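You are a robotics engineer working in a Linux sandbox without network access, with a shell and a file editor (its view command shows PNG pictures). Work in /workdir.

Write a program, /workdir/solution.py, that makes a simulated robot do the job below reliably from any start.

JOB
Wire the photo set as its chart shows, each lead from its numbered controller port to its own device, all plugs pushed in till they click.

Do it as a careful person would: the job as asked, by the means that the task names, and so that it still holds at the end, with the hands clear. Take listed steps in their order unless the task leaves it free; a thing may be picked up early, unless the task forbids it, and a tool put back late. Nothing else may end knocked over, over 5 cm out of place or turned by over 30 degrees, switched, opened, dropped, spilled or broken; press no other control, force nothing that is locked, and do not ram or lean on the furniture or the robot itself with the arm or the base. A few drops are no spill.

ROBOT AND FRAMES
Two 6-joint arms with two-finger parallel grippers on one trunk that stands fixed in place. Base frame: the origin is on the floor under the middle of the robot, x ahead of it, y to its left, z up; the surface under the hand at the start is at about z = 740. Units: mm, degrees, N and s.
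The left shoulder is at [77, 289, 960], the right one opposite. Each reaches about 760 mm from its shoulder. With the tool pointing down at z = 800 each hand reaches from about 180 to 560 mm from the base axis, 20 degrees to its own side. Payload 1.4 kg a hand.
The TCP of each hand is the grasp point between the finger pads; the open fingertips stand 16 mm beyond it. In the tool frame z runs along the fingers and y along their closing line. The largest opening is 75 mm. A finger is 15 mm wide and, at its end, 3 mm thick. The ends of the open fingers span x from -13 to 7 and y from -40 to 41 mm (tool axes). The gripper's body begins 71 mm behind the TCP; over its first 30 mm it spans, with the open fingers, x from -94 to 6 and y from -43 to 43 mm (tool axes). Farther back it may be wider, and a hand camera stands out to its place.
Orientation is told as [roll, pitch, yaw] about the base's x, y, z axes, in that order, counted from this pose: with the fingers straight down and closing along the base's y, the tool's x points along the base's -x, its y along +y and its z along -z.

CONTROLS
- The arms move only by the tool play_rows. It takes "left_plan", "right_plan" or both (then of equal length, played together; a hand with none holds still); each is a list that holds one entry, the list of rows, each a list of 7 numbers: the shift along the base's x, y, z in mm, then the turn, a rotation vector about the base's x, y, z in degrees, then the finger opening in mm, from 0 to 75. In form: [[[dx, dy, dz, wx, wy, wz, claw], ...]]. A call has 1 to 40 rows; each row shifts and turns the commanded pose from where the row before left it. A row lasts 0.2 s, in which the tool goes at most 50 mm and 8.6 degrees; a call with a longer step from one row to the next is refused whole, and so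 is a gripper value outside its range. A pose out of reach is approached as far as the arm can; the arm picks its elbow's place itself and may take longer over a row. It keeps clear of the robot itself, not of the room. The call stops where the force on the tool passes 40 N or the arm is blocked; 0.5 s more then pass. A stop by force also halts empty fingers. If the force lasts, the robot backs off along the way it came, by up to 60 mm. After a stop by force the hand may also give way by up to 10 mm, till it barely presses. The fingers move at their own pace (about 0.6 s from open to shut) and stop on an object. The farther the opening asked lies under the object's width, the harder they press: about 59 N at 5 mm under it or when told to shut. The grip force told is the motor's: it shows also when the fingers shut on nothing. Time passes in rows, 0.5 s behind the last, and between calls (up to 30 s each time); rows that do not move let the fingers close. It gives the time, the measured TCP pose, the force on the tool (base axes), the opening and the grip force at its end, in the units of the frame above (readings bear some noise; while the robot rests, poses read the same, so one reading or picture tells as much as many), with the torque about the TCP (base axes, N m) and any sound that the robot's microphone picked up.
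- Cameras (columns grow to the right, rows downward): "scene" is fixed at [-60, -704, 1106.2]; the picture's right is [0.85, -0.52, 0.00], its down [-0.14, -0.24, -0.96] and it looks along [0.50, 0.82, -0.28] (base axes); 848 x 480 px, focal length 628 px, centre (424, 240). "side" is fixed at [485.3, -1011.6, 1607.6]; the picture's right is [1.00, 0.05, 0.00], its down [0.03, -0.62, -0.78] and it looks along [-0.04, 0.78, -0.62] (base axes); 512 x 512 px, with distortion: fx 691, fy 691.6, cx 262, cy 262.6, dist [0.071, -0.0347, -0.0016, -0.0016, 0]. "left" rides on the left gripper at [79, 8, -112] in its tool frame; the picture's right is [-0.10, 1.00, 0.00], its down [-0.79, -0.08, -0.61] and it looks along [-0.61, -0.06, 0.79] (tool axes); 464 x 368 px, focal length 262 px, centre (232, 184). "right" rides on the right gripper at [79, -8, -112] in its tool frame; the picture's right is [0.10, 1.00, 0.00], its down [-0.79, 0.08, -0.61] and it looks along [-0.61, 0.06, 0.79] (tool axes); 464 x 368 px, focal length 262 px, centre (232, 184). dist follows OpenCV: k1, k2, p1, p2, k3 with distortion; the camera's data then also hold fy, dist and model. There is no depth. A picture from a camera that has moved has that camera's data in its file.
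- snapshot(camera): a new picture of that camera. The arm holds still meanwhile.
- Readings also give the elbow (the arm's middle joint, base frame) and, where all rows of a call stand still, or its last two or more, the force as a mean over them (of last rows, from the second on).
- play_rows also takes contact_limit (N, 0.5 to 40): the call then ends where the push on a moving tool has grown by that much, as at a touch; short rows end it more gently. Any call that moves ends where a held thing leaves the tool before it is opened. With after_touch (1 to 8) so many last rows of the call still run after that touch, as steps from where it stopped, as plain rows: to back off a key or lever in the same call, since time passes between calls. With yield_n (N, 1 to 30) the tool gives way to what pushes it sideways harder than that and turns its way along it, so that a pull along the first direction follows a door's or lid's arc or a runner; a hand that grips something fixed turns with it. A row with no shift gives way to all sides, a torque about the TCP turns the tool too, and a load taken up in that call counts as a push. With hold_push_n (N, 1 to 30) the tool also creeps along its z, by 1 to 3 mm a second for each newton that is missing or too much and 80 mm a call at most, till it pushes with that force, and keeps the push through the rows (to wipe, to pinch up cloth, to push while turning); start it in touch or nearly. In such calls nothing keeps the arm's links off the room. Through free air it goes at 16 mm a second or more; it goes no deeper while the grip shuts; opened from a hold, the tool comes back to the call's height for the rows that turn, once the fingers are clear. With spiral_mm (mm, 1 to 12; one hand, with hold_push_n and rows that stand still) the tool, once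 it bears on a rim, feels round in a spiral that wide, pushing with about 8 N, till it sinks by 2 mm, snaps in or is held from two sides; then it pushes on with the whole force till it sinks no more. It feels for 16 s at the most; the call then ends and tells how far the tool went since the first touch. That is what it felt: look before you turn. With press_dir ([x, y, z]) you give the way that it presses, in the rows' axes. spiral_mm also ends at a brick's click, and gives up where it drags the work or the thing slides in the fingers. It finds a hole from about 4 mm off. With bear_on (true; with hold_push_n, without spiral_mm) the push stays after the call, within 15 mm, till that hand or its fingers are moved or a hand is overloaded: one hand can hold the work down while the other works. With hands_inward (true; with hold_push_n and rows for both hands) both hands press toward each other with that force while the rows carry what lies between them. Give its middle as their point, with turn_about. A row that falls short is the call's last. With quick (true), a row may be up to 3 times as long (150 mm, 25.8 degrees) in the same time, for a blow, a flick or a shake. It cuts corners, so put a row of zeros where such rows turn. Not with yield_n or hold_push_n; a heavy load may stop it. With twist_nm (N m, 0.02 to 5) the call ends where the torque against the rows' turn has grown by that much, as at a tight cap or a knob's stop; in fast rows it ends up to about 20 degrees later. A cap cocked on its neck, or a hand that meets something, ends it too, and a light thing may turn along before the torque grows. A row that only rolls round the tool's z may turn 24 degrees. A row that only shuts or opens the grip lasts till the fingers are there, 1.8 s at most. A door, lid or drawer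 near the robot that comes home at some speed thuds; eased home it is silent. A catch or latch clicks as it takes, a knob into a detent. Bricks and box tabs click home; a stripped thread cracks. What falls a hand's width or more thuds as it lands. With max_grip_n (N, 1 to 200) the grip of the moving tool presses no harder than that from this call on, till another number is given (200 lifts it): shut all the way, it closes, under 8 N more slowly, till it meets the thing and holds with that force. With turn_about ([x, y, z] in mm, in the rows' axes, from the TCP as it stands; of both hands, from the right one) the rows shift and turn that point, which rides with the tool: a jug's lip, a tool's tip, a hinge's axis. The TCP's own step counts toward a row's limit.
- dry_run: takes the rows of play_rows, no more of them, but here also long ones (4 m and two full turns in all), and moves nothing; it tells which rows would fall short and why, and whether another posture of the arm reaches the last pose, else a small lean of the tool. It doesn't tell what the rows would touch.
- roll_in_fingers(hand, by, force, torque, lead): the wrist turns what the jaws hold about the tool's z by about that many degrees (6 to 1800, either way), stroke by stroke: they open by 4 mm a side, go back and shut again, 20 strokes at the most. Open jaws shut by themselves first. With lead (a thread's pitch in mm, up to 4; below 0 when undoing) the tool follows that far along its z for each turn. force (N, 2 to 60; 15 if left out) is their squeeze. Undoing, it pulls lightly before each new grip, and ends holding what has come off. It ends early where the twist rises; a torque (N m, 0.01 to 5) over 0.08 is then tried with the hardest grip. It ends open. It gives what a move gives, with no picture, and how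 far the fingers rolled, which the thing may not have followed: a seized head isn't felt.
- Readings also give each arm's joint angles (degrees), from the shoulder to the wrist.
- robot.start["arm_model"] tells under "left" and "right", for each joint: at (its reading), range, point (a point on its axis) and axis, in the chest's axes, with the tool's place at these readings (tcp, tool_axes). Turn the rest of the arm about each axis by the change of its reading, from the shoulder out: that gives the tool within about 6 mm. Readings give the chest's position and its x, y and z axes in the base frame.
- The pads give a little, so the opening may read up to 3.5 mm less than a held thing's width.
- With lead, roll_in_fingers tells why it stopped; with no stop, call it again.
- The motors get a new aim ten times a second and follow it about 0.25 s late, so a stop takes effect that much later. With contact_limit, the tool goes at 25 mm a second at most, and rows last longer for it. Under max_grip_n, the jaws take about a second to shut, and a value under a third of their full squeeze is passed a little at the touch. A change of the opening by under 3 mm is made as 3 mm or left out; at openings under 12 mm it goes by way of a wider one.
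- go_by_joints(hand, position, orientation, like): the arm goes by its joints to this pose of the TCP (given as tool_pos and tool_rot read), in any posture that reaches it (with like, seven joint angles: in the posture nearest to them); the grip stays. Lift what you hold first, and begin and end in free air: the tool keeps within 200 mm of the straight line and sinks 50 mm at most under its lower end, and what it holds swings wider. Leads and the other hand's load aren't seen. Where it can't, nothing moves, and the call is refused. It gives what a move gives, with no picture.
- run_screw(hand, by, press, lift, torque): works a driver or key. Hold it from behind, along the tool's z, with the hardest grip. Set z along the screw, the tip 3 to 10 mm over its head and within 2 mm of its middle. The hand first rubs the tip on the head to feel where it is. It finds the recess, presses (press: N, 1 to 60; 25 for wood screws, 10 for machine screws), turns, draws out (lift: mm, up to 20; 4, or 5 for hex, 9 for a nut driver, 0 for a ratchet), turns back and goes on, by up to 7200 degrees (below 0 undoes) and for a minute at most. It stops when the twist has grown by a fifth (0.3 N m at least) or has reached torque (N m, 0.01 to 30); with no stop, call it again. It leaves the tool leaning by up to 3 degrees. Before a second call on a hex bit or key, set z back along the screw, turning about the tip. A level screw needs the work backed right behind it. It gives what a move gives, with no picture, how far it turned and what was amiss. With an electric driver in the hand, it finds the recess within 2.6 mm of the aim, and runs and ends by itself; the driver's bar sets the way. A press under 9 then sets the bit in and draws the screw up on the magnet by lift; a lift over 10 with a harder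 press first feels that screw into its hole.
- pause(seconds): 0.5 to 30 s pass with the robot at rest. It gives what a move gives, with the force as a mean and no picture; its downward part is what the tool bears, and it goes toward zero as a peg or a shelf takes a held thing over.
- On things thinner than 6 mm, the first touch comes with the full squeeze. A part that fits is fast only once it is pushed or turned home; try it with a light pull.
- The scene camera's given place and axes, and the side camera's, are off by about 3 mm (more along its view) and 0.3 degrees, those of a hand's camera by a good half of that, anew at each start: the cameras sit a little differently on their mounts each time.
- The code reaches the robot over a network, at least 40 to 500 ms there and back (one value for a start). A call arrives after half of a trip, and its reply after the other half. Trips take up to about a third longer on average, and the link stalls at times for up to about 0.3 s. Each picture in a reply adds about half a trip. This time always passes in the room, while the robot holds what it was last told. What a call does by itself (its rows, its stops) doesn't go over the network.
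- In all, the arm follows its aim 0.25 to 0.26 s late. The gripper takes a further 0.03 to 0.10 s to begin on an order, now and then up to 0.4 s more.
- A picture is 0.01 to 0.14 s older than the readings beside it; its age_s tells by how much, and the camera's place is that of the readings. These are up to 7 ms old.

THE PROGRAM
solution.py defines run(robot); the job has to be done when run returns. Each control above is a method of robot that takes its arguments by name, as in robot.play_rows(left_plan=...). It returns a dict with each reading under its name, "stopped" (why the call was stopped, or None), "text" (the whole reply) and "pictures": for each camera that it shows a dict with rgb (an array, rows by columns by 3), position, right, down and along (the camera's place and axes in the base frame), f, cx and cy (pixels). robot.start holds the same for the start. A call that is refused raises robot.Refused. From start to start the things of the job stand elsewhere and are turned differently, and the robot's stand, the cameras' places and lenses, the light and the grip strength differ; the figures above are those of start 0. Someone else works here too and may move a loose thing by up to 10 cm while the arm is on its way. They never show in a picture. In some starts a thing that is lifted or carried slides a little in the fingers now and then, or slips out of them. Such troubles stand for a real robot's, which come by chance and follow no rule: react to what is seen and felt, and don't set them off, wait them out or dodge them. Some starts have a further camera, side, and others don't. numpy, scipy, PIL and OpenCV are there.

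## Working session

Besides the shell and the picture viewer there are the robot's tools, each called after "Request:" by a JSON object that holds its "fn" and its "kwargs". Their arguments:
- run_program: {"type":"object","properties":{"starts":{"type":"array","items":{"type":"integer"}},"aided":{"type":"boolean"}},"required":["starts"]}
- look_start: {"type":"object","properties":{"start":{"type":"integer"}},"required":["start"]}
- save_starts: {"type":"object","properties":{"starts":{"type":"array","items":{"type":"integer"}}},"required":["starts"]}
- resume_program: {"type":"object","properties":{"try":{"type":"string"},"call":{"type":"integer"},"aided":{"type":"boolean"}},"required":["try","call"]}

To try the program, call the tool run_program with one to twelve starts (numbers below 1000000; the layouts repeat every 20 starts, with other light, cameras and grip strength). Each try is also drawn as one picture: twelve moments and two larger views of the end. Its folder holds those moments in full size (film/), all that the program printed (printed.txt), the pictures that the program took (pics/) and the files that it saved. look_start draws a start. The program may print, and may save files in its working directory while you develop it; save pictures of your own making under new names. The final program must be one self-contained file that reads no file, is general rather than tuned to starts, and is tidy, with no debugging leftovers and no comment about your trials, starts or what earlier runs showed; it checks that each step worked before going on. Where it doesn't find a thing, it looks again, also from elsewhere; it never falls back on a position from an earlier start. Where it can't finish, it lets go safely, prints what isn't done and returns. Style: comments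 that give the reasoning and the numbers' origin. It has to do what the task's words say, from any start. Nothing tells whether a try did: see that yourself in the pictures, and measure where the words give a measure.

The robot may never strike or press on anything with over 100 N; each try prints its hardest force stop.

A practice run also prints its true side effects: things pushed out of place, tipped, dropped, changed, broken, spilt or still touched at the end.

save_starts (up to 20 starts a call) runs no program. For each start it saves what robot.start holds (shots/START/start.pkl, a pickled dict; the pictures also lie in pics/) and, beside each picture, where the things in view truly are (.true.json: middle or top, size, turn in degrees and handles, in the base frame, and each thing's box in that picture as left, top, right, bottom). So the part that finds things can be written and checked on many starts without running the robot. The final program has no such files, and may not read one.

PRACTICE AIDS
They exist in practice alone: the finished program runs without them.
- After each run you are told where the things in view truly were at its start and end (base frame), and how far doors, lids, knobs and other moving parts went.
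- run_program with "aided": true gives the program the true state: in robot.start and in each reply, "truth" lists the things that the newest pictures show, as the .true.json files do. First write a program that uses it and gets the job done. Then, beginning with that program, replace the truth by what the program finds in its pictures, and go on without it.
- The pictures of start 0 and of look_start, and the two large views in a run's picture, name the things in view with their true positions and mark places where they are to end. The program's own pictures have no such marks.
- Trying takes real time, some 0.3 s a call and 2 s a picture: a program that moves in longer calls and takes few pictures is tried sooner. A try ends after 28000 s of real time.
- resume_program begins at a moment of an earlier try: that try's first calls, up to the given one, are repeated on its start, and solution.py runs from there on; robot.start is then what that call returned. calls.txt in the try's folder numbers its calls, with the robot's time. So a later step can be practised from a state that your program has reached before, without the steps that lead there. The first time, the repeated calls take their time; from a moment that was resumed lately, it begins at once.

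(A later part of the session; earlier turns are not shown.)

```bash
cd /workdir; cat src/1_geometry.py
```

```text
"""Wires the photo set: five leads, each from its controller port to its device.

The set is bolted down as one row of boxes, so it serves as the yardstick: it is found in
the fixed cameras, and each arm then calibrates itself on it with its hand camera.  Every
plug is picked off the table with the hand leaning back, felt into its socket, and rocked
home under a growing push till it clicks.

Units: mm, degrees, N.  Unless said otherwise, places are in the set's frame: the base's
axes, with the origin on the table under port 3, on the line of the boxes' front faces.
"""
import functools
import itertools
from collections import namedtuple

import cv2
import numpy as np
from scipy.linalg import block_diag

X, Y, Z = np.eye(3)


def turn(vector):
    """Rotation matrix of a rotation vector in degrees."""
    return cv2.Rodrigues(np.radians(np.asarray(vector, float)))[0]


def turn_of(matrix):
    return np.degrees(cv2.Rodrigues(matrix)[0].ravel())


def unit(vectors):
    return vectors / (np.linalg.norm(vectors, axis=-1, keepdims=True) + 1e-9)


def tidy(matrix):
    """The rotation nearest to a matrix of rounded axes."""
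    u, _, v = np.linalg.svd(np.asarray(matrix, float))
    return u @ v


def grid(*ranges):
    return np.stack(np.meshgrid(*ranges, indexing="ij"), -1).reshape(-1, len(ranges))


def span(half, step):
    """Even steps from -half to half, zero among them."""
    return np.arange(-round(half / step), round(half / step) + 1) * float(step)


def wrap(angle):
    return (angle + 180) % 360 - 180


# ---------------------------------------------------------------------------- the set
# Its sizes were measured by fitting boxes to calibrated pictures; good to about 1 mm.

TABLE_HEIGHT = 740.0
Box = namedtuple("Box", "middle axes half pale")


def box(middle, size, roll=0, yaw=0, pale=False):
    return Box(np.array(middle, float), turn(yaw * Z) @ turn(roll * X), np.array(size) / 2, pale)


# Boxes with clean outlines: the cameras are calibrated on these.
LANDMARKS = [
    box((34, 345, 29.4), (68, 68, 56)),                          # foot of the back light
    box((61.3, 200, 29.4), (122.6, 124, 54.5), pale=True),       # turntable
    box((39, 0, 29.4), (78, 198, 56)),                           # controller
    box((28.7, -160, 29.4), (57.4, 61, 54.5), pale=True),        # timer
    box((34, -255, 29.4), (68, 64, 56)),                         # foot of the camera
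    box((34, -355, 29.4), (68, 68, 56)),                         # foot of the main light
    box((38.5, 338, 177.2), (98, 15.5, 68), 12, -15),            # head of the back light
    box((38.5, -348, 177.2), (98, 15.5, 68), -12, 10),           # head of the main light
    box((46.3, -263, 120.7), (81, 31, 52.6)),                    # body of the camera
]
OBSTACLES = LANDMARKS + [
    box((48, -230, 120.7), (42, 36, 42)),                        # lens
    box((62, 200, 63), (112, 112, 16)),                          # platter
    box((35, 345, 100), (12, 12, 90)),                           # the three stems
    box((35, -355, 100), (12, 12, 90)),
    box((35, -255, 76), (16, 16, 40)),
]

# The wide sockets take barrel plugs (10 mm pin), the narrow ones jack plugs (14 mm pin).
Socket = namedtuple("Socket", "y wide pale")
SOCKETS = {
    "port 1": Socket(80, True, False),
    "port 2": Socket(40, True, False),
    "port 3": Socket(0, True, False),
    "port 4": Socket(-40, False, False),
    "port 5": Socket(-80, False, False),
    "back light": Socket(345, True, False),
    "turntable": Socket(200, True, True),
    "timer": Socket(-160, False, True),
    "camera": Socket(-255, False, False),
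    "main light": Socket(-355, True, False),
}
SOCKET_HEIGHT = 30.0


def mouth(name):
    return np.array([0, SOCKETS[name].y, SOCKET_HEIGHT])


# A plug's body is a cylinder; a plug is told by this cylinder's middle and by its axis,
# which points to the pin.  Behind the body come 10 mm of strain relief.
PLUG_RADIUS, PLUG_HALF = 5.75, 13.0
Plug = namedtuple("Plug", "middle axis score")

# The leads' colours as (log red/green, log blue/green), counted from the table's colour,
# which takes out the light's and the camera's cast.
COLOURS = {
    "yellow": (0.03, -0.69),
    "red": (0.86, 0.20),
    "blue": (-0.41, 0.70),
    "green": (-0.53, -0.17),
    "white": (-0.11, 0.27),
}


def distance_to(points, body):
    """Distance of points from a box; below zero inside it."""
    beyond = np.abs((points - body.middle) @ body.axes) - body.half
    return np.linalg.norm(np.maximum(beyond, 0), axis=-1) + np.minimum(beyond.max(-1), 0)


def behind_set(points, eye):
    """Which points the set hides from an eye.  The boxes are shrunk by their edge radius,
    so that they do not hide their own outlines."""
    hidden = np.zeros(len(points), bool)
    for body in OBSTACLES:
        start, ray = (eye - body.middle) @ body.axes, (points - eye) @ body.axes + 1e-9
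        one, two = (2.5 - body.half - start) / ray, (body.half - 2.5 - start) / ray
        enter, leave = np.minimum(one, two).max(1), np.maximum(one, two).min(1)
        hidden |= (enter < leave) & (enter < 0.995) & (leave > 0)
    return hidden


def set_outline(eye, step=5.0, radius=2.5):
    """The set's outline as seen from an eye: points, outward normals, tangents, paleness."""
    parts = []
    for body in LANDMARKS:
        local_eye = (eye - body.middle) @ body.axes
        for along, signs in itertools.product(range(3), itertools.product((-1, 1), repeat=2)):
            corner = np.insert(np.array(signs, float), along, 0)
            tangent, core = np.eye(3)[along], corner * (body.half - radius)
            normal = unit(np.cross(local_eye - core, tangent))
            normal *= np.sign(normal @ corner)
            if (normal * corner).min() < 0:      # this rounded edge is not on the outline
                continue
            reach = body.half[along] - radius - 1
            run = np.linspace(-reach, reach, max(2, int(2 * reach / step)))[:, None]
            points = (core + radius * normal + run * tangent) @ body.axes.T + body.middle
            rest = np.r_[body.axes @ normal, body.axes @ tangent, body.pale]
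            parts.append(np.c_[points, np.tile(rest, (len(run), 1))])
    rows = np.concatenate(parts)
    rows = rows[~behind_set(rows[:, :3], eye)]
    return rows[:, :3], rows[:, 3:6], rows[:, 6:9], rows[:, 9] > 0


# --------------------------------------------------------------------------- the hand
# A pose is (x, y, z, yaw, roll, tilt): the place of GRIP, the way the hand faces, its lean
# to the side, and its lean back from fingers straight down.

DOWN = np.diag([-1.0, 1.0, -1.0])
# Where a lying plug's axis passes between the pads when the leaning fingertips are on the
# table (tool axes).
GRIP = np.array([-3.0, 0.0, 14.9])
# Cuts through a finger, taken from its outline in pictures: tool z, front x, thickness.
FINGER = [(17, -7, 3), (0, -19, 5), (-14, -35, 8.5), (-31, -55, 15.5), (-42, -75, 20),
          (-48, -98, 23), (-57, -98, 24)]
# The rest of the hand as (low corner, high corner): slide, motor, wrist, camera, its stalk.
PALM = [((-98, -43, -85), (6, 43, -57)), ((-95, -30, -108), (-17, 30, -85)),
        ((-78, -34, -200), (-12, 34, -108)), ((70, -22, -136), (100, 22, -106)),
        ((-12, -12, -127), (70, 12, -115))]


def attitude(yaw, roll, tilt):
    return turn(yaw * Z) @ turn(roll * X) @ turn(-tilt * Y) @ DOWN


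def angles_of(rotation):
    m = rotation @ DOWN
    return np.degrees([np.arctan2(-m[0, 1], m[1, 1]), np.arcsin(m[2, 1]),
                       np.arctan2(m[2, 0], m[2, 2])])


# A held plug: its middle, counted from GRIP in tool axes, and the hand's tilt that levels it.
Held = namedtuple("Held", "middle tilt score")


def held_axis(tilt):
    return attitude(0, 0, tilt).T @ X


def hand_pieces(gap):
    """The hand as convex pieces of 2 x 2 x 2 corners in tool axes, fingers first."""
    pieces = []
    for side in (-1, 1):
        cuts = [[[(x, side * (gap / 2 + y), z) for y in (0, thick)] for x in (front, 5)]
                for z, front, thick in FINGER]
        pieces += [np.array(pair, float) for pair in zip(cuts, cuts[1:])]
    return pieces + [grid(*zip(low, high)).reshape(2, 2, 2, 3) for low, high in PALM]


@functools.cache
def hand_skin(gap):
    """Points at most 8 mm apart all over the hand, counted from GRIP."""
    points = []
    for corners in hand_pieces(gap):
        counts = [int(np.linalg.norm(np.diff(corners, axis=k), axis=-1).max() / 8) + 2
                  for k in range(3)]
        mix = grid(*[np.linspace(0, 1, n) for n in counts])
        mix = mix[((mix == 0) | (mix == 1)).any(1)]
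        weights = np.stack([1 - mix, mix], -1)
        points.append(np.einsum("ni,nj,nk,ijkx->nx", *weights.transpose(1, 0, 2), corners))
    return np.concatenate(points) - GRIP


def clearance(pose, skin, bodies=OBSTACLES):
    """Least distance between the hand at a pose and the set."""
    points = pose[:3] + skin @ attitude(*pose[3:]).T
    middle = points.mean(0)
    near = [body for body in bodies if distance_to(middle, body) < 220]
    return min([distance_to(points, body).min() for body in near] + [100.0])
```

```bash
cd /workdir; cat src/2_vision.py
```

```text
# ----------------------------------------------------------------------------- vision

def sample(image, pixels):
    """Bilinear values of an image at any array of pixel places."""
    flat = np.nan_to_num(pixels).reshape(-1, 2).astype(np.float32)
    rows = np.pad(flat, ((0, 1024 - len(flat) % 1024), (0, 0))).reshape(-1, 1024, 2)
    values = cv2.remap(image, rows, None, cv2.INTER_LINEAR, borderMode=cv2.BORDER_REPLICATE)
    shape = image.shape[2:]
    return values.reshape((-1,) + shape)[:len(flat)].reshape(pixels.shape[:-1] + shape)


def ramp(values, low, high):
    return np.clip((values - low) / (high - low), 0, 1)


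# The rims that show of a held plug: place along it, radius, the arc that shows (from the top),
# and how much its contrast and the lead's colour inside and outside count.
HELD_RIMS = [
    (12.2, 5.6, span(60, 10), 1.0, 0.6, -0.6),                      # front
    (-12.2, 5.65, np.r_[70:131:10, -130:-69:10], 0.6, 0.5, 0),      # rear, at its sides
    (-12.2, 5.5, span(60, 10), 1.4, 0, 0),                          # rear, against the body
    (-13.0, 3.8, span(80, 20), 0.9, 0, 0),                          # foot of the strain relief
]


class View:
    """A picture and the place of its camera."""

    def __init__(self, picture):
        self.place = np.array(picture["position"], float)
        self.axes = tidy([picture["right"], picture["down"], picture["along"]])
        self.focal = np.array([picture["f"], picture.get("fy", picture["f"])])
        self.centre = np.array([picture["cx"], picture["cy"]]) - 0.5
        self.dist = picture.get("dist")
        # In logarithms a shadow shifts the brightness and leaves the colour alone.  The
        # added 12 and 4 grey levels keep the grain of dark parts small.
        smooth = cv2.GaussianBlur(np.asarray(picture["rgb"], np.float32), (0, 0), 0.7)
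        logs, finer = np.log(smooth + 12), np.log(smooth + 4)
        self.tone = np.dstack([logs.mean(2), logs[..., 0] - logs[..., 2]])   # light, warmth
        self.vivid = 2 * logs - logs.mean(2, keepdims=True)                  # colour counts twice
        self.hue = np.dstack([finer[..., 0] - finer[..., 1], finer[..., 2] - finer[..., 1],
                              finer[..., 1]])
        self.free = np.ones(smooth.shape[:2], np.float32)
        self.free[[0, 1, -2, -1]] = self.free[:, [0, 1, -2, -1]] = 0

    def pixels(self, local):
        """Pixel places of points in the camera's axes; far off for those out of its view."""
        flat = local[..., :2] / np.maximum(local[..., 2:], 1)
        square = (flat ** 2).sum(-1, keepdims=True)
        if self.dist is not None:
            k1, k2, p1, p2, k3 = self.dist
            flat = (flat * (1 + square * (k1 + square * (k2 + square * k3))
                            + 2 * (flat @ [p2, p1])[..., None]) + square * [p2, p1])
        return np.where((square < 2) & (local[..., 2:] > 20),
                        flat * self.focal + self.centre, -1e3)

    def project(self, points):
        return self.pixels((points - self.place) @ self.axes.T)

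    def shows(self, pixels):
        return sample(self.free, pixels) > 0.99

    def cover(self, pieces, margin):
        """Marks convex things, given by their corners, as being in the way."""
        mask = np.zeros(self.free.shape, np.uint8)
        for corners in pieces:
            local = (corners.reshape(-1, 3) - self.place) @ self.axes.T
            pixels = local[:, :2] / np.maximum(local[:, 2:], 10) * self.focal + self.centre
            cv2.fillConvexPoly(mask, cv2.convexHull(pixels.round().astype(np.int32)), 1)
        self.free[cv2.dilate(mask, np.ones((2 * margin + 1,) * 2, np.uint8)) > 0] = 0

    def across(self, points, normals, tangents):
        """Pixel places of outline points, and the outline's outward direction there."""
        pixels = self.project(points)
        side = unit(self.project(points + tangents) - pixels) @ [[0, 1], [-1, 0]]
        outward = ((self.project(points + normals) - pixels) * side).sum(-1, keepdims=True)
        return pixels, side * np.sign(outward)

    # ---- the set

    def edge_votes(self, pixels, sides):
        """For each set of outline pixels, how many lie on an edge of the right direction.
        Edges of over 3 % contrast count alike, so that print does not outvote outlines."""
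        blurred = cv2.GaussianBlur(self.tone * np.float32([1, 2.5]), (0, 0), 1.8)
        gx, gy = (cv2.Sobel(blurred, cv2.CV_32F, *order) / 8 for order in ((1, 0), (0, 1)))
        xx, xy, yy = (gx * gx).sum(2), (gx * gy).sum(2), (gy * gy).sum(2)
        field = np.dstack([xx - yy, 2 * xy]) * (self.free / (xx + yy + 0.017 ** 2))[..., None]
        doubled = np.c_[sides[:, 0] ** 2 - sides[:, 1] ** 2, 2 * sides[:, 0] * sides[:, 1]]
        return np.concatenate([(sample(field, part) * doubled).sum((1, 2)) for part in pixels])

    def edge_matches(self, reach):
        """The set's outline against the picture, looked for within reach pixels.
        Gives points, pixel directions, misses in pixels and weights."""
        points, normals, tangents, pale = set_outline(self.place)
        pixels, sides = self.across(points, normals, tangents)
        keep = self.shows(pixels + 3 * sides) & self.shows(pixels - 3 * sides)
        points, pixels, sides, pale = points[keep], pixels[keep], sides[keep], pale[keep]
        steps = span(reach + 1, 0.5)
        profile = sample(self.tone, pixels[:, None] + sides[:, None] * steps[:, None])
        light, warmth = (profile[:, 2:] - profile[:, :-2]).transpose(2, 0, 1)
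        # Going outward, the picture gets lighter at a dark box, and warmer (wood) at both.
        rise = np.where(pale[:, None], 2.5 * warmth + 0.4 * np.abs(light), light + warmth)
        steps, inner = steps[2:-2], rise[:, 1:-1]
        peaks = (inner >= rise[:, :-2]) & (inner >= rise[:, 2:])
        liked = peaks * np.sqrt(np.maximum(inner, 0)) * np.exp(-0.5 * (steps / reach) ** 2)
        best, each = liked.argmax(1), np.arange(len(points))
        before, top, after = (rise[each, best + k] for k in range(3))
        shift = np.clip((before - after) / np.minimum(before - 2 * top + after, -1e-6), -1, 1)
        weight = ramp(top, 0.025, 0.12) * peaks[each, best]
        return points, sides, steps[best] + shift / 4, weight

    def ring_matches(self):
        """Like edge_matches, for the empty sockets within 300 mm (farther ones blur away).
        On dark boxes they show as light rings, on pale boxes as dark dots."""
        found = []
        patch = grid(span(10.5, 0.5), span(10.5, 0.5)).reshape(43, 43, 2) @ [Y, Z]
        radii = np.linalg.norm(patch[10:-10, 10:-10], axis=-1)
        for name, socket in SOCKETS.items():
            point, ray = mouth(name), mouth(name) - self.place
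            pixel = self.project(point)
            if np.linalg.norm(ray) > 300 or unit(ray)[0] < 0.45 or not self.shows(pixel):
                continue
            if socket.pale:
                shape = ramp(radii - (3.1 if socket.wide else 2.1), -0.8, 0.8)
            else:
                shape = np.exp(-((radii - (3.7 if socket.wide else 2.9)) / 0.9) ** 2)
            seen = sample(self.tone, self.project(point + patch))[..., 0]
            likeness = cv2.matchTemplate(seen, shape.astype(np.float32), cv2.TM_CCOEFF_NORMED)
            i, j = np.unravel_index(likeness.argmax(), likeness.shape)
            if likeness[i, j] > 0.55 and 0 < min(i, j) and max(i, j) < len(likeness) - 1:
                top = np.maximum(likeness[i - 1:i + 2, j - 1:j + 2] - 0.7 * likeness[i, j], 0)
                place = (patch[i + 10:i + 13, j + 10:j + 13] * top[..., None]).sum((0, 1))
                miss = self.project(point + place / top.sum()) - pixel
                found += [np.r_[point, side, miss @ side, 1] for side in np.eye(2)]
        rows = np.array(found).reshape(-1, 7)
        return rows[:, :3], rows[:, 3:5], rows[:, 5], rows[:, 6]

    def match_set(self, reach):
        """Normal equations for a shift and turn of the camera that would lay the set onto
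        the picture, and the counts of outline points that fit and that are in view."""
        edges = self.edge_matches(reach)
        # Points of one edge share their errors: about eight of them tell as much as a ring.
        groups = [(*edges[:3], edges[3] / 8)] + [self.ring_matches()] * (reach <= 6)
        points, sides, miss, weight = (np.concatenate(part) for part in zip(*groups))
        slope = np.stack([((self.project(points + 0.1 * axis) - self.project(points))
                           * sides).sum(1) * 10 for axis in (X, Y, Z)], 1)
        rows = -np.c_[slope, np.radians(np.cross(points - self.place, slope))]
        # A match is good to 0.4 px in the picture and 0.5 mm in the model.
        variance = 0.4 ** 2 + 0.5 ** 2 * (slope ** 2).sum(1)
        weight = weight / variance / (1 + miss ** 2 / (2 * variance + (reach / 3) ** 2)) ** 2
        fitting = (edges[3] * (np.abs(edges[2]) < 1.2)).sum()
        return rows.T @ (rows * weight[:, None]), rows.T @ (weight * miss), fitting, len(edges[0])

    # ---- the plugs

    def table_hue(self):
        """The table's colour and brightness in this picture, or None if it hardly shows."""
        pixels = self.project(grid(np.arange(-230, -10, 6.0), span(500, 6), [0.0]))
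        pixels = pixels[self.shows(pixels)]
        return np.median(sample(self.hue, pixels), 0) if len(pixels) > 100 else None

    def likeness(self, colour, table):
        """Per pixel, from 0 to 1: how much it looks like a lead of that colour."""
        hue, aim = self.hue - table.astype(np.float32), np.float32(COLOURS[colour])
        along = hue[..., :2] @ aim / (aim @ aim)
        aside = np.linalg.norm(hue[..., :2] - along[..., None] * aim, axis=-1)
        like = ramp(along, 0.25, 0.75) * ramp(aside - 0.25 * np.linalg.norm(aim), 0.2, 0.05)
        if colour == "white":
            # Black things are as neutral as white ones, and blue is "whiter than white".
            like *= ramp(hue[..., 2], -1.1, -0.5)
            like *= 1 - cv2.dilate(ramp(along, 1.7, 2.1), np.ones((5, 5), np.uint8))
        return like.astype(np.float32)

    def plug_outline(self, middle, axis, shifts, width):
        """For each shift of a plug, places width pixels inside and outside its outline."""
        eye = self.place - middle
        side = unit(np.cross(axis, eye))
        up, front = np.cross(side, axis), np.sign(eye @ axis)
        rows = [np.r_[a * axis + sign * radius * side, sign * side, axis] for sign in (-1, 1)
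                for a, radius in [(a, PLUG_RADIUS) for a in span(11, 2.75)]
                + [(-16, 3.3), (-19, 2.9), (-22, 2.5)]]
        # Of each end, half the rim is outline; the strain relief hides the rear one's middle.
        for end, angles in ((1, span(60, 15)), (-1, (-65, -55, -45, 45, 55, 65))):
            for c, s in zip(np.cos(np.radians(angles)), np.sin(np.radians(angles))):
                radial = -end * front * c * up + s * side
                rows.append(np.r_[end * (PLUG_HALF - 0.3) * axis + (PLUG_RADIUS - 0.4) * radial,
                                  end * axis, np.cross(axis, radial)])
        points, normals, tangents = np.split(np.array(rows), 3, axis=1)
        sides = width * self.across(middle + points, normals, tangents)[1]
        pixels = self.project(middle + points + shifts[:, None])
        return pixels - sides, pixels + sides

    def plug_scores(self, like, middle, axis, shifts, width):
        """From 0 to 1 for each shift: how well a plug's outline parts its colour from the rest."""
        inner, outer = self.plug_outline(middle, axis, shifts, width)
        return ((sample(like, inner) - sample(like, outer)) * sample(self.free, inner)).mean(1)

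    def fit_lying(self, like, plug, reach, swing):
        """The best fit of a plug on the table within reach mm and swing degrees of a guess."""
        best = plug
        for reach, swing in ((reach, swing), (reach / 5, swing / 3), (0.6, 1.5)):
            guess, best = best, None
            shifts = grid(span(reach, reach / 6), span(reach, reach / 6), [0.0])
            scale = self.focal[0] / np.linalg.norm(guess.middle - self.place)
            for angle in span(swing, swing / 3):
                axis = turn(angle * Z) @ guess.axis
                width = np.clip(reach * scale / 5, 1.3, 3.0)
                scores = self.plug_scores(like, guess.middle, axis, shifts, width)
                if best is None or scores.max() > best.score:
                    best = Plug(guess.middle + shifts[scores.argmax()], axis, scores.max())
        return best

    def find_lying(self, like):
        """All plugs of a colour that lie on the table, the clearest first.  Beyond 480 mm, or
        from less than 25 degrees above the table, they are too small to be trusted."""
        spots = grid(np.arange(-360.0, -5, 2), span(560, 2), [PLUG_RADIUS])
        pixels, ranges = self.project(spots), np.linalg.norm(spots - self.place, axis=1)
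        keep = (ranges < min(480, self.place[2] / 0.42)) & (sample(like * self.free, pixels) > 0.4)
        spots, pixels, scale = spots[keep], pixels[keep], self.focal[0] / ranges[keep]
        # Only a plug is thick enough to fill a ring of 4.5 mm radius, from any side.
        ring = np.array([turn(angle * Z)[:2, 0] for angle in range(0, 360, 30)])
        around = [sample(like, pixels[:, None] + radius * scale[:, None, None] * ring).mean(1)
                  for radius in (4.5, 12)]
        thick, plugs = around[0] * (around[1] < 0.6), []
        while len(spots) and thick.max() > 0.55 and len(plugs) < 6:
            spot, fits = spots[thick.argmax()], []
            for angle in range(0, 360, 15):
                axis = turn(angle * Z) @ X
                shifts = grid(span(12, 2), span(3, 1.5)) @ [axis, np.cross(Z, axis)]
                scores = self.plug_scores(like, spot, axis, shifts, 2.0)
                fits.append(Plug(spot + shifts[scores.argmax()], axis, scores.max()))
            best = max(fits, key=lambda plug: plug.score + 0.4 * self.tail(like, plug))
            plugs.append(self.fit_lying(like, best, 3, 12))
            for done, radius in ((spot, 8), (plugs[-1].middle - 3 * plugs[-1].axis, 20)):
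                thick[np.linalg.norm(spots - done, axis=1) < radius] = 0
        plugs.sort(key=lambda plug: -plug.score)
        return [plug for k, plug in enumerate(plugs)
                if all(np.linalg.norm(plug.middle - other.middle) > 14 for other in plugs[:k])]

    def tail(self, like, plug):
        """From 0 to 1: how surely a cable leaves the plug's rear end, farther than a pin."""
        ways = np.array([turn(angle * Z) @ plug.axis for angle in span(25, 2.5)])
        points = plug.middle - np.arange(24, 50, 3.0)[:, None, None] * ways
        return sample(like * self.free, self.project(points)).max(1).mean()

    def fit_held(self, like, frame, guess):
        """The plug between the fingers, near a guess.  The camera sees it from behind, as a
        row of rims whose spacing tells its tilt.  A shift along the line of sight does not
        show; the first touch on the box makes up for that."""
        place, rotation = frame
        middle, side = place + rotation @ guess.middle, rotation @ Y
        shifts = grid(span(3, 0.5), span(7, 0.25))
        dislike, shifts = 0.03 * np.abs(shifts[:, 1]), shifts @ [side, np.cross(unit(middle - self.place), side)]
        best = guess._replace(score=-1)
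        # From 50 degrees on, the front rim hides behind the rear one.
        for tilt in [tilt for tilt in guess.tilt + span(24, 1) if tilt < 50]:
            axis, scores = rotation @ held_axis(tilt), 0
            for along, radius, angles, contrast, inside, outside in HELD_RIMS:
                radial = np.array([turn(angle * axis) @ np.cross(side, axis) for angle in angles])
                points = middle + along * axis + radius * radial
                sides = self.across(points, radial, np.cross(axis, radial))[1]
                pixels = self.project(points + shifts[:, None])
                step = sample(self.vivid, pixels - sides) - sample(self.vivid, pixels + sides)
                step /= np.linalg.norm(step, axis=-1, keepdims=True) + 0.2
                scores += (contrast * np.linalg.norm(step.mean(1), axis=-1)
                           + (inside * sample(like, pixels - sides)
                              + outside * sample(like, pixels + sides)).mean(1))
            # A plug mostly stays as it was gripped: a change has to show clearly.
            scores -= dislike + 0.03 * abs(tilt - guess.tilt)
            if scores.max() > best.score:
                best = Held(guess.middle + shifts[scores.argmax()] @ rotation, tilt, scores.max())
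        return best


def locate_set(pictures):
    """The set's origin in the base frame: the place on the table where its outline gathers
    most votes in the fixed cameras.  It stands square to the robot and within its reach."""
    places = grid(np.arange(420, 640, 3.0), span(240, 3), [TABLE_HEIGHT])
    guess, votes = places.mean(0), 0
    for view in (View(pictures[name]) for name in ("scene", "side") if name in pictures):
        points, normals, tangents, _ = set_outline(view.place - guess, step=8)
        sides = view.across(points + guess, normals, tangents)[1]
        votes = votes + view.edge_votes((view.project(points + part[:, None])
                                         for part in np.array_split(places, 12)), sides)
    return places[votes.argmax()]
```

```bash
cd /workdir; cat src/3_arm.py
```

```text
# ---------------------------------------------------------------------------- the arms

JOINTS = [0, 1, 3, 4, 5, 6]          # the readings list seven; the third does not move
# Joint stiffness in N m / rad, from pushes against the table.  At the fingertips that is
# only about 0.2 N / mm, so pushes have to be commanded as joint offsets.
STIFFNESS = np.array([80.0, 80, 80, 15, 10, 10])
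# Friction stops a joint this many degrees short of its command, going up and going down.
LAG = np.array([[0.4, 1.25, 0.7, 1.1, 1.15, 0.95], [-0.4, -1.25, -1.3, -1.2, -0.8, -0.95]])
# Gravity does not load the first joint, so its link trails the motor by the gear's play.
PLAY = 0.23
# What the calibration finds, and how far off it may be at first: the joints' zeros, the
# play and the sag per N m, the camera's seat (shift, turn), and the set's origin.
ZERO, SAG, SEAT, ORIGIN = slice(0, 6), slice(6, 12), slice(12, 18), slice(18, 21)
SPREAD = np.r_[[2.0] * 6, 0.08, 0.1, 0.15, 0.3, 0.5, 0.5, [1.5] * 3, [0.2] * 3, 10, 10, 2]
# What that leaves unexplained in any one posture, per joint.
LOCAL_SPREAD = np.array([0.15, 0.1, 0.12, 0.2, 0.25, 0.25])


class Arm:
    """One arm, steered by the true angles of its links ("links") rather than by its
    motors' readings ("motors"), which are off by up to 4 degrees."""

    def __init__(self, robot, side, origin):
        self.robot, self.side, self.reply = robot, side, robot.start
        model, chest = robot.start["arm_model"][side], np.array(robot.start["chest position"])
        self.at = np.array(model["at"])[JOINTS]
        self.limits = np.array(model["range"])[JOINTS].T
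        self.points = np.array(model["point"])[JOINTS] + chest
        self.axes = unit(np.array(model["axis"])[JOINTS])
        self.tcp, self.tool = model["tcp"] + chest, tidy(model["tool_axes"]).T
        self.cal = np.zeros(len(SPREAD))
        self.cal[SAG.start], self.cal[ORIGIN] = -PLAY, origin
        self.cov, self.local = np.diag(SPREAD ** 2), np.zeros(6)
        self.motors, self.play, self.lag = self.at, 0.0, LAG.copy()
        self.gap, self.heard = self.reply[side + "_finger_gap"], ""
        self.force, self.tug, self.in_doubt = np.zeros(3), np.zeros(6), True
        self.read(self.reply)
        self.command = self.motors
        place, rotation = self.chain(self.motors)[:2]
        view = View(robot.start["pictures"][side])
        self.seat = rotation.T @ (view.place - place), rotation.T @ view.axes.T

    # ---- kinematics

    def chain(self, angles, point=np.zeros(3)):
        """For joint angles: a tool point's place in the base frame, the tool's axes, the
        point's Jacobian (mm and degrees per degree), and gravity's torque on the joints."""
        rotation, shift, pivots, axes = np.eye(3), np.zeros(3), np.zeros((6, 3)), np.zeros((6, 3))
        for j in range(6):
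            pivots[j], axes[j] = rotation @ self.points[j] + shift, rotation @ self.axes[j]
            step = turn(axes[j] * (angles[j] - self.at[j]))
            rotation, shift = step @ rotation, step @ (shift - pivots[j]) + pivots[j]
        tcp, tool = rotation @ self.tcp + shift, rotation @ self.tool
        place = tcp + tool @ point
        # Rough weights (N) of the links will do, since the sag per N m is calibrated.
        middles = np.array([(pivots[1] + pivots[2]) / 2, (pivots[2] + pivots[3]) / 2,
                            pivots[4], pivots[5], tcp + tool @ [-35, 0, -95]])
        carried = np.triu(np.tile([12.0, 9, 4, 4, 7], (6, 1)), -1)
        levers = carried @ middles - carried.sum(1)[:, None] * pivots
        torque = (levers[:, 0] * axes[:, 1] - levers[:, 1] * axes[:, 0]) / 1000
        return place, tool, np.c_[np.radians(np.cross(axes, place - pivots)), axes].T, torque

    def solve(self, place, rotation, angles, point=np.zeros(3)):
        """Joint angles near the given ones for a pose in the base frame, or None."""
        for _ in range(30):
            at, tool, jacobian, _ = self.chain(angles, point)
            miss = np.r_[place - at, turn_of(rotation @ tool.T)]
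            if np.abs(miss).max() < 0.005:
                return angles
            step = np.linalg.solve(jacobian.T @ jacobian + 1e-4 * np.eye(6), jacobian.T @ miss)
            angles = angles + step * min(1, 15 / np.abs(step).max())
        return None

    def load(self, angles, play):
        return np.r_[play, self.chain(angles)[3][1:]]

    def offsets(self, angles, play):
        return self.cal[ZERO] + self.cal[SAG] * self.load(angles, play) + self.local

    def links(self):
        return self.motors + self.offsets(self.motors, self.play)

    def frame(self):
        """The true place of GRIP and the tool's true axes."""
        place, rotation = self.chain(self.links(), GRIP)[:2]
        return place - self.cal[ORIGIN], rotation

    def pose(self):
        place, rotation = self.frame()
        return np.r_[place, angles_of(rotation)]

    def links_for(self, pose, near=None):
        """Link angles for a pose, or None where a joint would come within 3 degrees of its
        limit.  Without near, it starts from a plain posture that faces the place."""
        place = pose[:3] + self.cal[ORIGIN]
        if near is None:
            away = place - self.points[0]
            bearing = np.degrees(np.arctan2(away[1], away[0]))
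            near = np.array([bearing, 40, 95, 30, 90, wrap(bearing - pose[3])])
        links = self.solve(place, attitude(*pose[3:]), near, GRIP)
        if links is None:
            return None
        motors = links - self.offsets(links, 0)
        return links if (self.limits[0] + 3 < motors).all() and (motors < self.limits[1] - 3).all() else None

    # ---- moving

    def track(self, motors):
        self.play = float(np.clip(self.play + (motors[0] - self.motors[0]) / PLAY, -1, 1))
        self.motors = motors

    def read(self, reply):
        """Takes the motors' angles from the tool's pose, which is told more finely."""
        roll, pitch, yaw = reply[self.side + "_tool_rot"]
        rotation = turn(yaw * Z) @ turn(pitch * Y) @ turn(roll * X) @ DOWN
        rough = np.array(reply[self.side + "_joint angles"])[JOINTS]
        fine = self.solve(np.array(reply[self.side + "_tool_pos"]), rotation, rough)
        self.reply = reply
        self.track(rough if fine is None else fine)

    def send(self, commands):
        """Plays joint commands, one to a row, and notes what was heard.  A stop ends it."""
        rows, (place, rotation) = [], self.chain(self.command)[:2]
        for command in commands:
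            new_place, new_rotation = self.chain(command)[:2]
            step = np.r_[new_place - place, turn_of(new_rotation @ rotation.T)]
            parts = int(max(np.linalg.norm(step[:3]) / 48, np.linalg.norm(step[3:]) / 8.3)) + 1
            rows += [(step / parts).tolist() + [float(self.gap)]] * parts
            place, rotation = new_place, new_rotation
        self.command = commands[-1]
        for first in range(0, len(rows), 40):
            self.read(self.robot.play_rows(**{self.side + "_plan": [rows[first:first + 40]]}))
            self.heard += str(self.reply.get("heard") or "")
            if self.reply["stopped"]:            # the robot then drops its command
                trace("STOPPED", self.reply["stopped"])
                self.command, self.force = self.motors, np.zeros(3)
                break

    def resync(self):
        """Rows add to a command that the robot may have cut short without a word (near its
        limits or its other arm).  This states the command anew; it needs free air."""
        place, rotation = self.chain(self.command)[:2]
        m = rotation @ DOWN
        angles = np.arctan2(m[2, 1], m[2, 2]), -np.arcsin(m[2, 0]), np.arctan2(m[1, 0], m[0, 0])
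        try:
            self.read(self.robot.go_by_joints(
                hand=self.side, position=place.tolist(), orientation=np.degrees(angles).tolist(),
                like=np.insert(self.command, 2, 0).tolist()))
            self.in_doubt = False
        except self.robot.Refused as refusal:
            trace("REFUSED", refusal)
            self.in_doubt = True

    def yielding(self, links, force, point):
        """Joint offsets that make a tool point, if it is held back, push with a force."""
        torque = np.degrees(self.chain(links, point)[2][:3]).T @ force / 1000
        return np.degrees(torque / STIFFNESS)

    def path(self, poses, step):
        """Link angles along straight lines through poses, or None if out of reach."""
        start, links, path = self.pose(), self.links(), []
        for pose in poses:
            change = pose - start
            count = int(max(np.linalg.norm(change[:3]) / step, np.linalg.norm(change[3:]) / 6)) + 1
            for k in range(1, count + 1):
                links = self.links_for(start + change * k / count, links)
                if links is None:
                    return None
                path.append(links)
            start = pose
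        return path

    def follow(self, path, force=np.zeros(3), point=GRIP):
        """Moves through link angles.  Each joint is commanded ahead by its lag in the way
        that it goes.  The force at the tool point changes over in the first three rows."""
        held, lag, play = self.links(), self.lag.mean(0), self.play
        commands, run, before = [], np.zeros(6), self.force
        for k, links in enumerate(path):
            change = np.where(np.abs(links - held) > 0.12, links - held, 0)
            run = np.where(change * run < 0, 0, run) + change
            lag = np.where(change > 0, self.lag[0], np.where(change < 0, self.lag[1], lag))
            held, play = held + change, np.sign(change[0]) or play
            motors = held - self.offsets(held - self.cal[ZERO], play)
            self.force = before + (force - before) * min(1, (k + 1) / min(3, len(path)))
            commands.append(motors + lag + self.tug + self.yielding(links, self.force, point))
        self.send(commands)
        self.in_doubt |= np.linalg.norm(force) > 10
        if self.reply["stopped"]:
            return False
        if abs(run[0]) > 1:
            self.play = play
        # In free air, what a joint falls short by is its own friction, or a held lead's tug.
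        short = (motors - self.motors) * (not force.any())
        if self.gap == 0:
            self.tug = np.clip(self.tug + 0.6 * short * (np.abs(run) > 0.3), -2.5, 2.5)
        else:
            self.lag += 0.3 * np.array([run > 1, run < -1]) * np.clip(short, -0.5, 0.5)
            self.lag = np.clip(self.lag, LAG - 0.7, LAG + 0.7)
        return True

    def move(self, *poses, step=20.0, force=np.zeros(3), point=GRIP):
        """Moves in straight lines, step mm to a row.  Tells whether it could."""
        path = self.path(poses, step)
        done = path is not None and self.follow(path, force, point)
        trace("  move", self.side, poses[-1], "miss", self.pose() - poses[-1], "" if done else "FAILED")
        return done

    def travel(self, goal, step=25.0):
        """Goes to a pose by the first of some ways that keeps 15 mm off the set (or what the
        ends allow): straight, or drawn back from the row, or also raised and upright."""
        if self.in_doubt:
            self.resync()
        start, skin = self.pose(), hand_skin(max(self.gap, 12))
        if self.gap == 0:                        # a held plug sticks out by 27 mm
            skin = np.r_[skin, [27 * held_axis(start[5])]]
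        goal = np.r_[goal[:3], wrap(goal[3]), goal[4:]]
        room = min(15, clearance(start, skin) - 1, clearance(goal, skin) - 1)
        self.local = np.zeros(6)
        for back, height, lean in ((0, 0, 1), (-80, 0, 1), (-140, 0, 1), (-170, 130, 0.3)):
            ways = [np.r_[min(p[0], back), p[1], max(p[2], height), p[3], p[4:] * lean]
                    for p in (start, goal)]
            for via in ([[]] if back == 0 else [ways[:1], ways[1:], ways]):
                path = self.path(via + [goal], step)
                if path is not None and all(self.room_at(links, skin) > room for links in path):
                    done = self.follow(path)
                    trace("  travel", self.side, goal, len(via), "miss", self.pose() - goal)
                    self.in_doubt = np.linalg.norm(self.pose()[:3] - goal[:3]) > 8
                    return done
        trace("  NO WAY", start, goal)
        return False

    def room_at(self, links, skin):
        place, rotation = self.chain(links, GRIP)[:2]
        return clearance(np.r_[place - self.cal[ORIGIN], angles_of(rotation)], skin)

    def grip(self, gap):
        """Sets the opening, waits for the fingers, and tells where they stopped."""
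        self.gap, self.tug = gap, np.zeros(6)
        self.send([self.command])
        return self.opening()

    def opening(self):
        return self.reply[self.side + "_finger_gap"]

    # ---- looking

    def snap(self):
        """A picture by the hand camera, its own hand marked, placed by the calibration."""
        view = View(self.robot.snapshot(camera=self.side)["pictures"][self.side])
        rotation = view.axes.T @ self.seat[1].T
        place = view.place - rotation @ self.seat[0]
        motors = self.solve(place, rotation, self.motors)      # it may have crept since
        self.track(self.motors if motors is None else motors)
        view.motors, view.load = self.motors, self.load(self.motors, self.play)
        view.cover([place + piece @ rotation.T for piece in hand_pieces(self.opening())[:-3]], 4)
        self.aim(view, self.cal, self.local)
        return view

    def aim(self, view, cal, local):
        """Places a view's camera by a calibration.  Gives the change of its place and axes
        with each number of cal and local."""
        links = view.motors + cal[ZERO] + cal[SAG] * view.load + local
        place, rotation, jacobian, _ = self.chain(links, self.seat[0] + cal[SEAT][:3])
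        view.place = place - cal[ORIGIN]
        view.axes = (rotation @ turn(cal[SEAT][3:]) @ self.seat[1]).T
        return np.c_[jacobian, jacobian * view.load, block_diag(rotation, rotation),
                     -np.eye(6, 3), jacobian]

    def fit(self, views, reaches, cal):
        """Refines a calibration till the set lies on the views, searching ever more narrowly.
        Gives it, its covariance, the views' own joint offsets, and their counts of fit."""
        size = len(cal)
        prior = block_diag(np.linalg.inv(self.cov), *[np.diag(LOCAL_SPREAD ** -2)] * len(views))
        mean, state = (np.r_[start, np.zeros(6 * len(views))] for start in (self.cal, cal))
        for reach in reaches:
            matrix, pull, counts = prior.copy(), prior @ (mean - state), []
            for k, view in enumerate(views):
                part = np.r_[:size, size + 6 * k:size + 6 * k + 6]
                slopes = self.aim(view, state[:size], state[part[size:]])
                own_matrix, own_pull, *count = view.match_set(reach)
                matrix[np.ix_(part, part)] += slopes.T @ own_matrix @ slopes
                pull[part] += slopes.T @ own_pull
                counts.append(count)
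            state = state + np.linalg.solve(matrix, pull)
        return (state[:size], np.linalg.inv(matrix)[:size, :size], state[size:].reshape(-1, 6),
                np.array(counts))

    def first_guess(self, view):
        """A rough calibration from one view: the best turn of the hand, up to 8 degrees."""
        slopes = self.aim(view, self.cal, np.zeros(6))[:, :len(self.cal)]
        points, normals, tangents, _ = set_outline(view.place, step=8)
        pixels, sides = view.across(points, normals, tangents)
        keep = (np.abs(pixels - view.centre) < view.centre + 40).all(1)
        turns = grid(span(8, 0.7), span(8, 0.7), span(7, 1.4)) @ view.axes
        rotations = np.array([turn(vector) for vector in turns])
        pivot = view.place + 137 * view.axes[2]               # about the fingertips
        places = pivot + rotations @ (view.place - pivot)
        local = (points[keep] - places[:, None]) @ rotations @ view.axes.T
        best = view.edge_votes([view.pixels(local)], sides[keep]).argmax()
        doubt = slopes @ self.cov @ slopes.T + np.diag([10.0, 10, 10, 1, 1, 1]) ** 2
        change = np.r_[places[best] - view.place, turns[best]]
        return self.cal + self.cov @ slopes.T @ np.linalg.solve(doubt, change)

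    def calibrate(self, views):
        """The first calibration.  Each view gives a guess; the one that leads to the best fit
        of all views wins.  Tells whether the set was really seen."""
        results = []
        for view in views:
            guess = self.fit([view], (14, 10, 8, 6, 4), self.first_guess(view))[0]
            results.append(self.fit(views, (14, 12, 10, 8, 6, 4, 3, 2), guess))
            trace("  cal", (results[-1][3][:, 0] / np.maximum(results[-1][3][:, 1], 1)).round(2).tolist())
        cal, cov, locals_, counts = max(results, key=lambda result: result[3][:, 0].sum())
        if counts[:, 0].sum() < 0.5 * counts[:, 1].sum() + 50:
            return False
        self.cal, self.cov = cal, cov
        for view, local in zip(views, locals_):
            self.aim(view, cal, local)
        return True

    def look(self):
        """A picture that also corrects the calibration, if enough of the set fits in it."""
        view = self.snap()
        cal, cov, locals_, counts = self.fit([view], (9, 7, 5, 4, 3, 2), self.cal)
        before = self.pose()
        if counts[0, 0] > 0.4 * counts[0, 1] + 8:
            self.cal, self.cov, self.local = cal, cov, locals_[0]
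        self.aim(view, self.cal, self.local)
        trace("  look", counts[0], "rings", len(view.ring_matches()[0]) // 2, "shift", self.pose() - before, view=view, arm=self)
        return view
```

```bash
cd /workdir; cat src/4_hand.py src/6_run.py
```

```text
# -------------------------------------------------------------------- handling the plugs

# Opening to take or leave a plug: 6 mm to spare on each side, yet slim enough for a plug
# that lies 26 mm from a box.
OPEN = 24
# What the fingers read on a plug alone (10.9); a pinched cable or a miss reads otherwise.
ON_PLUG = (9.5, 12.3)
# A plug that scores this well in a picture is taken as seen; clear ones score 0.6 to 0.9.
SEEN = 0.45


def raised(pose, height):
    return pose + np.r_[height * Z, 0, 0, 0]


def heading(plug):
    return np.degrees(np.arctan2(plug.axis[1], plug.axis[0]))


class Hand(Arm):
    """An arm with the skills of the job."""

    def __init__(self, robot, side, origin):
        super().__init__(robot, side, origin)
        self.outward = 1 if side == "left" else -1
        self.table, self.last_seen = None, {}
        # From 300 mm up, the camera takes in 500 mm of the row and the table before it.
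        self.overviews = [np.array([-225, self.outward * y, 195, 0, 0, 3.0]) for y in (330, 160, -10)]

    def park(self):
        """High and to its own side, out of the other arm's way."""
        place = np.array([290, 450 * self.outward, 930]) - self.cal[ORIGIN]
        return self.travel(np.r_[place, 0, 0, 10], step=35)

    def survey(self):
        """Calibrates on the overviews and on nearer views with the wrist in working postures."""
        out = self.outward
        near = [(-120, 30 * out, 85, 0, -15 * out, 35), (-140, 170 * out, 95, -30 * out, 10 * out, 38),
                (-140, 300 * out, 100, 10 * out, 0, 33)]
        self.gap = OPEN
        for shift in (0, -25):
            views = [self.snap() for pose in self.overviews + near
                     if self.travel(np.add(pose, [shift, shift, 0, 0, 0, 0]), step=35)]
            if views and self.calibrate(views):
                for view, colour in itertools.product(views[:3], COLOURS):
                    plugs = self.lying(view, colour)
                    if plugs and plugs[0].score > self.last_seen.get(colour, Plug(0, 0, 0)).score:
                        self.last_seen[colour] = plugs[0]
                trace("SURVEY", self.side, self.cal[ZERO], self.cal[ORIGIN], {c: p.middle[:2].round().tolist() for c, p in self.last_seen.items()})
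                return True
        return False

    # ---- finding

    def likeness(self, view, colour):
        table = view.table_hue()
        self.table = self.table if table is None else table
        return view.likeness(colour, self.table)

    def lying(self, view, colour):
        return [plug for plug in view.find_lying(self.likeness(view, colour)) if plug.score > SEEN]

    def find(self, colour, count):
        """The plugs of a colour on the table: looks where they were last seen, then all over."""
        poses = self.overviews + [pose + [-20, 80 * self.outward, -20, 25, 0, -12] for pose in self.overviews]
        if colour in self.last_seen:
            x, y, _ = self.last_seen[colour].middle
            poses = [np.array([np.clip(x - 40, -240, -130), y, 150, 0, 0, 0])] + poses
        found = []
        for pose in poses:
            if self.travel(pose, step=35):
                for plug in self.lying(self.look(), colour):
                    trace("  found", colour, plug.middle, heading(plug), plug.score, true_plug(colour, self.cal[ORIGIN], plug.middle))
                    found = [p for p in found if np.linalg.norm(p.middle - plug.middle) > 12] + [plug]
                if len(found) >= count:
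                    break
        return sorted(found, key=lambda plug: -plug.score)[:count]

    # ---- picking up

    def plan_grasp(self, plug, tilt):
        """The pose that takes a plug with the fingertips on the table.  Near a box, or at the
        wrist's limit, the hand leans aside or turns; the closing fingers then turn the plug."""
        choices = sorted(grid(span(24, 8), span(15, 5)), key=lambda c: abs(c[0]) + 2 * abs(c[1]))
        for room, (yaw, roll) in itertools.product((7, 3), choices):
            pose = np.r_[plug.middle, wrap(heading(plug) + yaw), roll, tilt]
            if (clearance(pose, hand_skin(OPEN)) > room and self.links_for(pose) is not None
                    and self.links_for(raised(pose, 35)) is not None):
                return pose
        return None

    def pick(self, colour, plug, tilt):
        """Takes a plug off the table.  Tells how it sits in the fingers, or None."""
        for _ in range(3):
            grasp = self.plan_grasp(plug, tilt)
            if grasp is None or not self.travel(raised(grasp, 35)):
                return None
            view, before = self.look(), plug
            plug = view.fit_lying(self.likeness(view, colour), plug, 9, 15)
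            trace("  close", colour, plug.middle, heading(plug), plug.score, true_plug(colour, self.cal[ORIGIN], plug.middle))
            if plug.score < SEEN:                # it has been moved
                return None
            if np.linalg.norm(plug.middle - before.middle) < 7:
                break
        grasp = self.plan_grasp(plug, tilt)
        if grasp is None or not self.move(raised(grasp, 5), step=8):
            return None
        # The table sets the height, and the arm's softness needs 4 N to be sure of it.
        self.move(raised(grasp, -1), step=2, force=-4 * Z)
        gap = self.grip(0)
        trace("GRIP", colour, gap, self.pose())
        if not ON_PLUG[0] < gap < ON_PLUG[1]:
            self.let_go()
            return None
        tilt = self.pose()[5]
        self.move(raised(self.pose(), 45), step=12)
        return self.see_held(colour, Held(np.zeros(3), tilt, 0))

    def see_held(self, colour, guess):
        view = self.look()
        if not ON_PLUG[0] < self.opening() < ON_PLUG[1]:
            return None
        held = view.fit_held(self.likeness(view, colour), self.frame(), guess)
        trace("  held", colour, held.middle, held.tilt, held.score, true_held(colour, self), held=(colour, held, true_held(colour, self)))
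        return held

    def let_go(self):
        """Takes the push off, opens, and draws the fingers back along themselves."""
        self.follow([self.links()] * 3)
        self.grip(OPEN)
        pose = self.pose()
        return self.move(pose - np.r_[35 * attitude(*pose[3:]) @ Z, 0, 0, 0], step=10)

    # ---- plugging in

    def stance(self, name, tilts):
        """The roll and tilt that best keep the hand's body off the lights and the camera with
        the plug home, and the room that they leave; 18 mm is all that the rocking needs."""
        skin, options = hand_skin(12), []
        for roll, tilt in grid(span(40, 5), tilts):
            pose = np.r_[mouth(name) - PLUG_HALF * X, 0, roll, tilt]
            room = clearance(pose, skin[skin[:, 2] < -45])
            options.append((min(room, 18) - 0.05 * abs(roll) - 0.2 * tilt, room, pose))
        for _, room, pose in sorted(options, key=lambda option: -option[0]):
            if all(self.links_for(pose + [0, 0, 0, *rock]) is not None
                   for rock in ((5, 0, 0), (-5, 0, 0), (0, 0, 5), (0, 0, -5))):
                return pose[4], pose[5], room
        return 0, tilts[0], 0

    def tip_at(self, tip, name):
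        """Where a tool point is, counted from a socket's mouth."""
        place, rotation = self.frame()
        return place + rotation @ tip - mouth(name)

    def insert(self, colour, name, held):
        """Takes the held plug into a socket.  Tells whether it clicked."""
        def pose_for(place, rock=np.zeros(3)):
            rotation = turn(rock) @ attitude(0, roll, held.tilt)
            return np.r_[mouth(name) + place - rotation @ tip, angles_of(rotation)]

        length = PLUG_HALF + (9 if SOCKETS[name].wide else 13.5)
        self.heard = ""
        for attempt in range(3):
            roll, _, room = self.stance(name, [held.tilt])
            tip = held.middle + length * held_axis(held.tilt)
            if not self.travel(pose_for([-35, -4, 20])):
                return False
            held = self.see_held(colour, held)
            if held is None:
                return False
            tip = held.middle + length * held_axis(held.tilt)
            self.move(pose_for([-18, -4, 9]), step=8)
            self.move(pose_for([-5, -4, 8]), step=5)
            self.move(pose_for([1, -4, 8]), step=2, force=3 * X, point=GRIP + tip)
            face = self.tip_at(tip, name)
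            trace("TOUCH", name, roll, face)
            caught = False
            for k, y in enumerate(np.arange(-4, 6, 1.3)):
                z = -12 if k % 2 == 0 else 12
                self.move(pose_for([face[0] + 1, y, z]), step=4, force=3 * X, point=GRIP + tip)
                at = self.tip_at(tip, name)
                trace("SWEEP", y, z, at)
                if at[0] > face[0] + 2:
                    caught = True
                    break
            if caught:
                break
            self.move(self.pose() - [15, 0, 0, 0, 0, 0], step=6)
        else:
            return False
        trace("CAUGHT", self.see_held(colour, held) and "")
        phases = np.arange(1, 21) * np.pi / 5
        rocks = 4 * ramp(10 - np.abs(np.arange(-9, 11)), 0, 3)[:, None] * np.c_[0 * phases, np.cos(phases), np.sin(phases)]
        for force in (6, 12, 17, 21, 24, 27, 27, 27):
            path = [self.links_for(pose_for(at + 3 * X, rock), self.links()) for rock in rocks]
            if any(links is None for links in path) or not self.follow(path, force * X, GRIP + tip):
                break
            trace("PUSH", force, self.tip_at(tip, name), self.pose()[3:] - [0, roll, held.tilt], self.heard, self.reply[self.side + "_contact_force"])
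            if "snap" in self.heard:
                return True
        return False

    def connect(self, colour, name, count):
        """Puts one of a lead's count loose plugs into a socket."""
        tilt = self.stance(name, [35, 39, 42])[1]
        for _ in range(3):
            plugs = self.find(colour, count)
            if not plugs:
                return False
            plug = max(plugs, key=lambda plug: plug.middle[0])
            self.last_seen[colour] = min(plugs, key=lambda plug: plug.middle[0])
            held = self.pick(colour, plug, tilt)
            if held is None:
                self.gap = OPEN
                continue
            done = self.insert(colour, name, held)
            self.let_go()
            trace("RESULT", colour, name, done)
            if done:
                return True
        return False


WIRING = [("white", "port 5", "timer"), ("green", "port 4", "camera"), ("blue", "port 3", "main light"),
          ("yellow", "port 1", "turntable"), ("red", "port 2", "back light")]


def run(robot):
    origin = locate_set(robot.start["pictures"])
    hands = {side: Hand(robot, side, origin) for side in ("right", "left")}
    hands["left"].park()
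    for side, hand in hands.items():
        if hand.survey():
            for colour, port, device in WIRING:
                if (SOCKETS[device].y > 0) == (side == "left"):
                    hand.connect(colour, device, 2)
                    hand.connect(colour, port, 1)
        hand.park()
```

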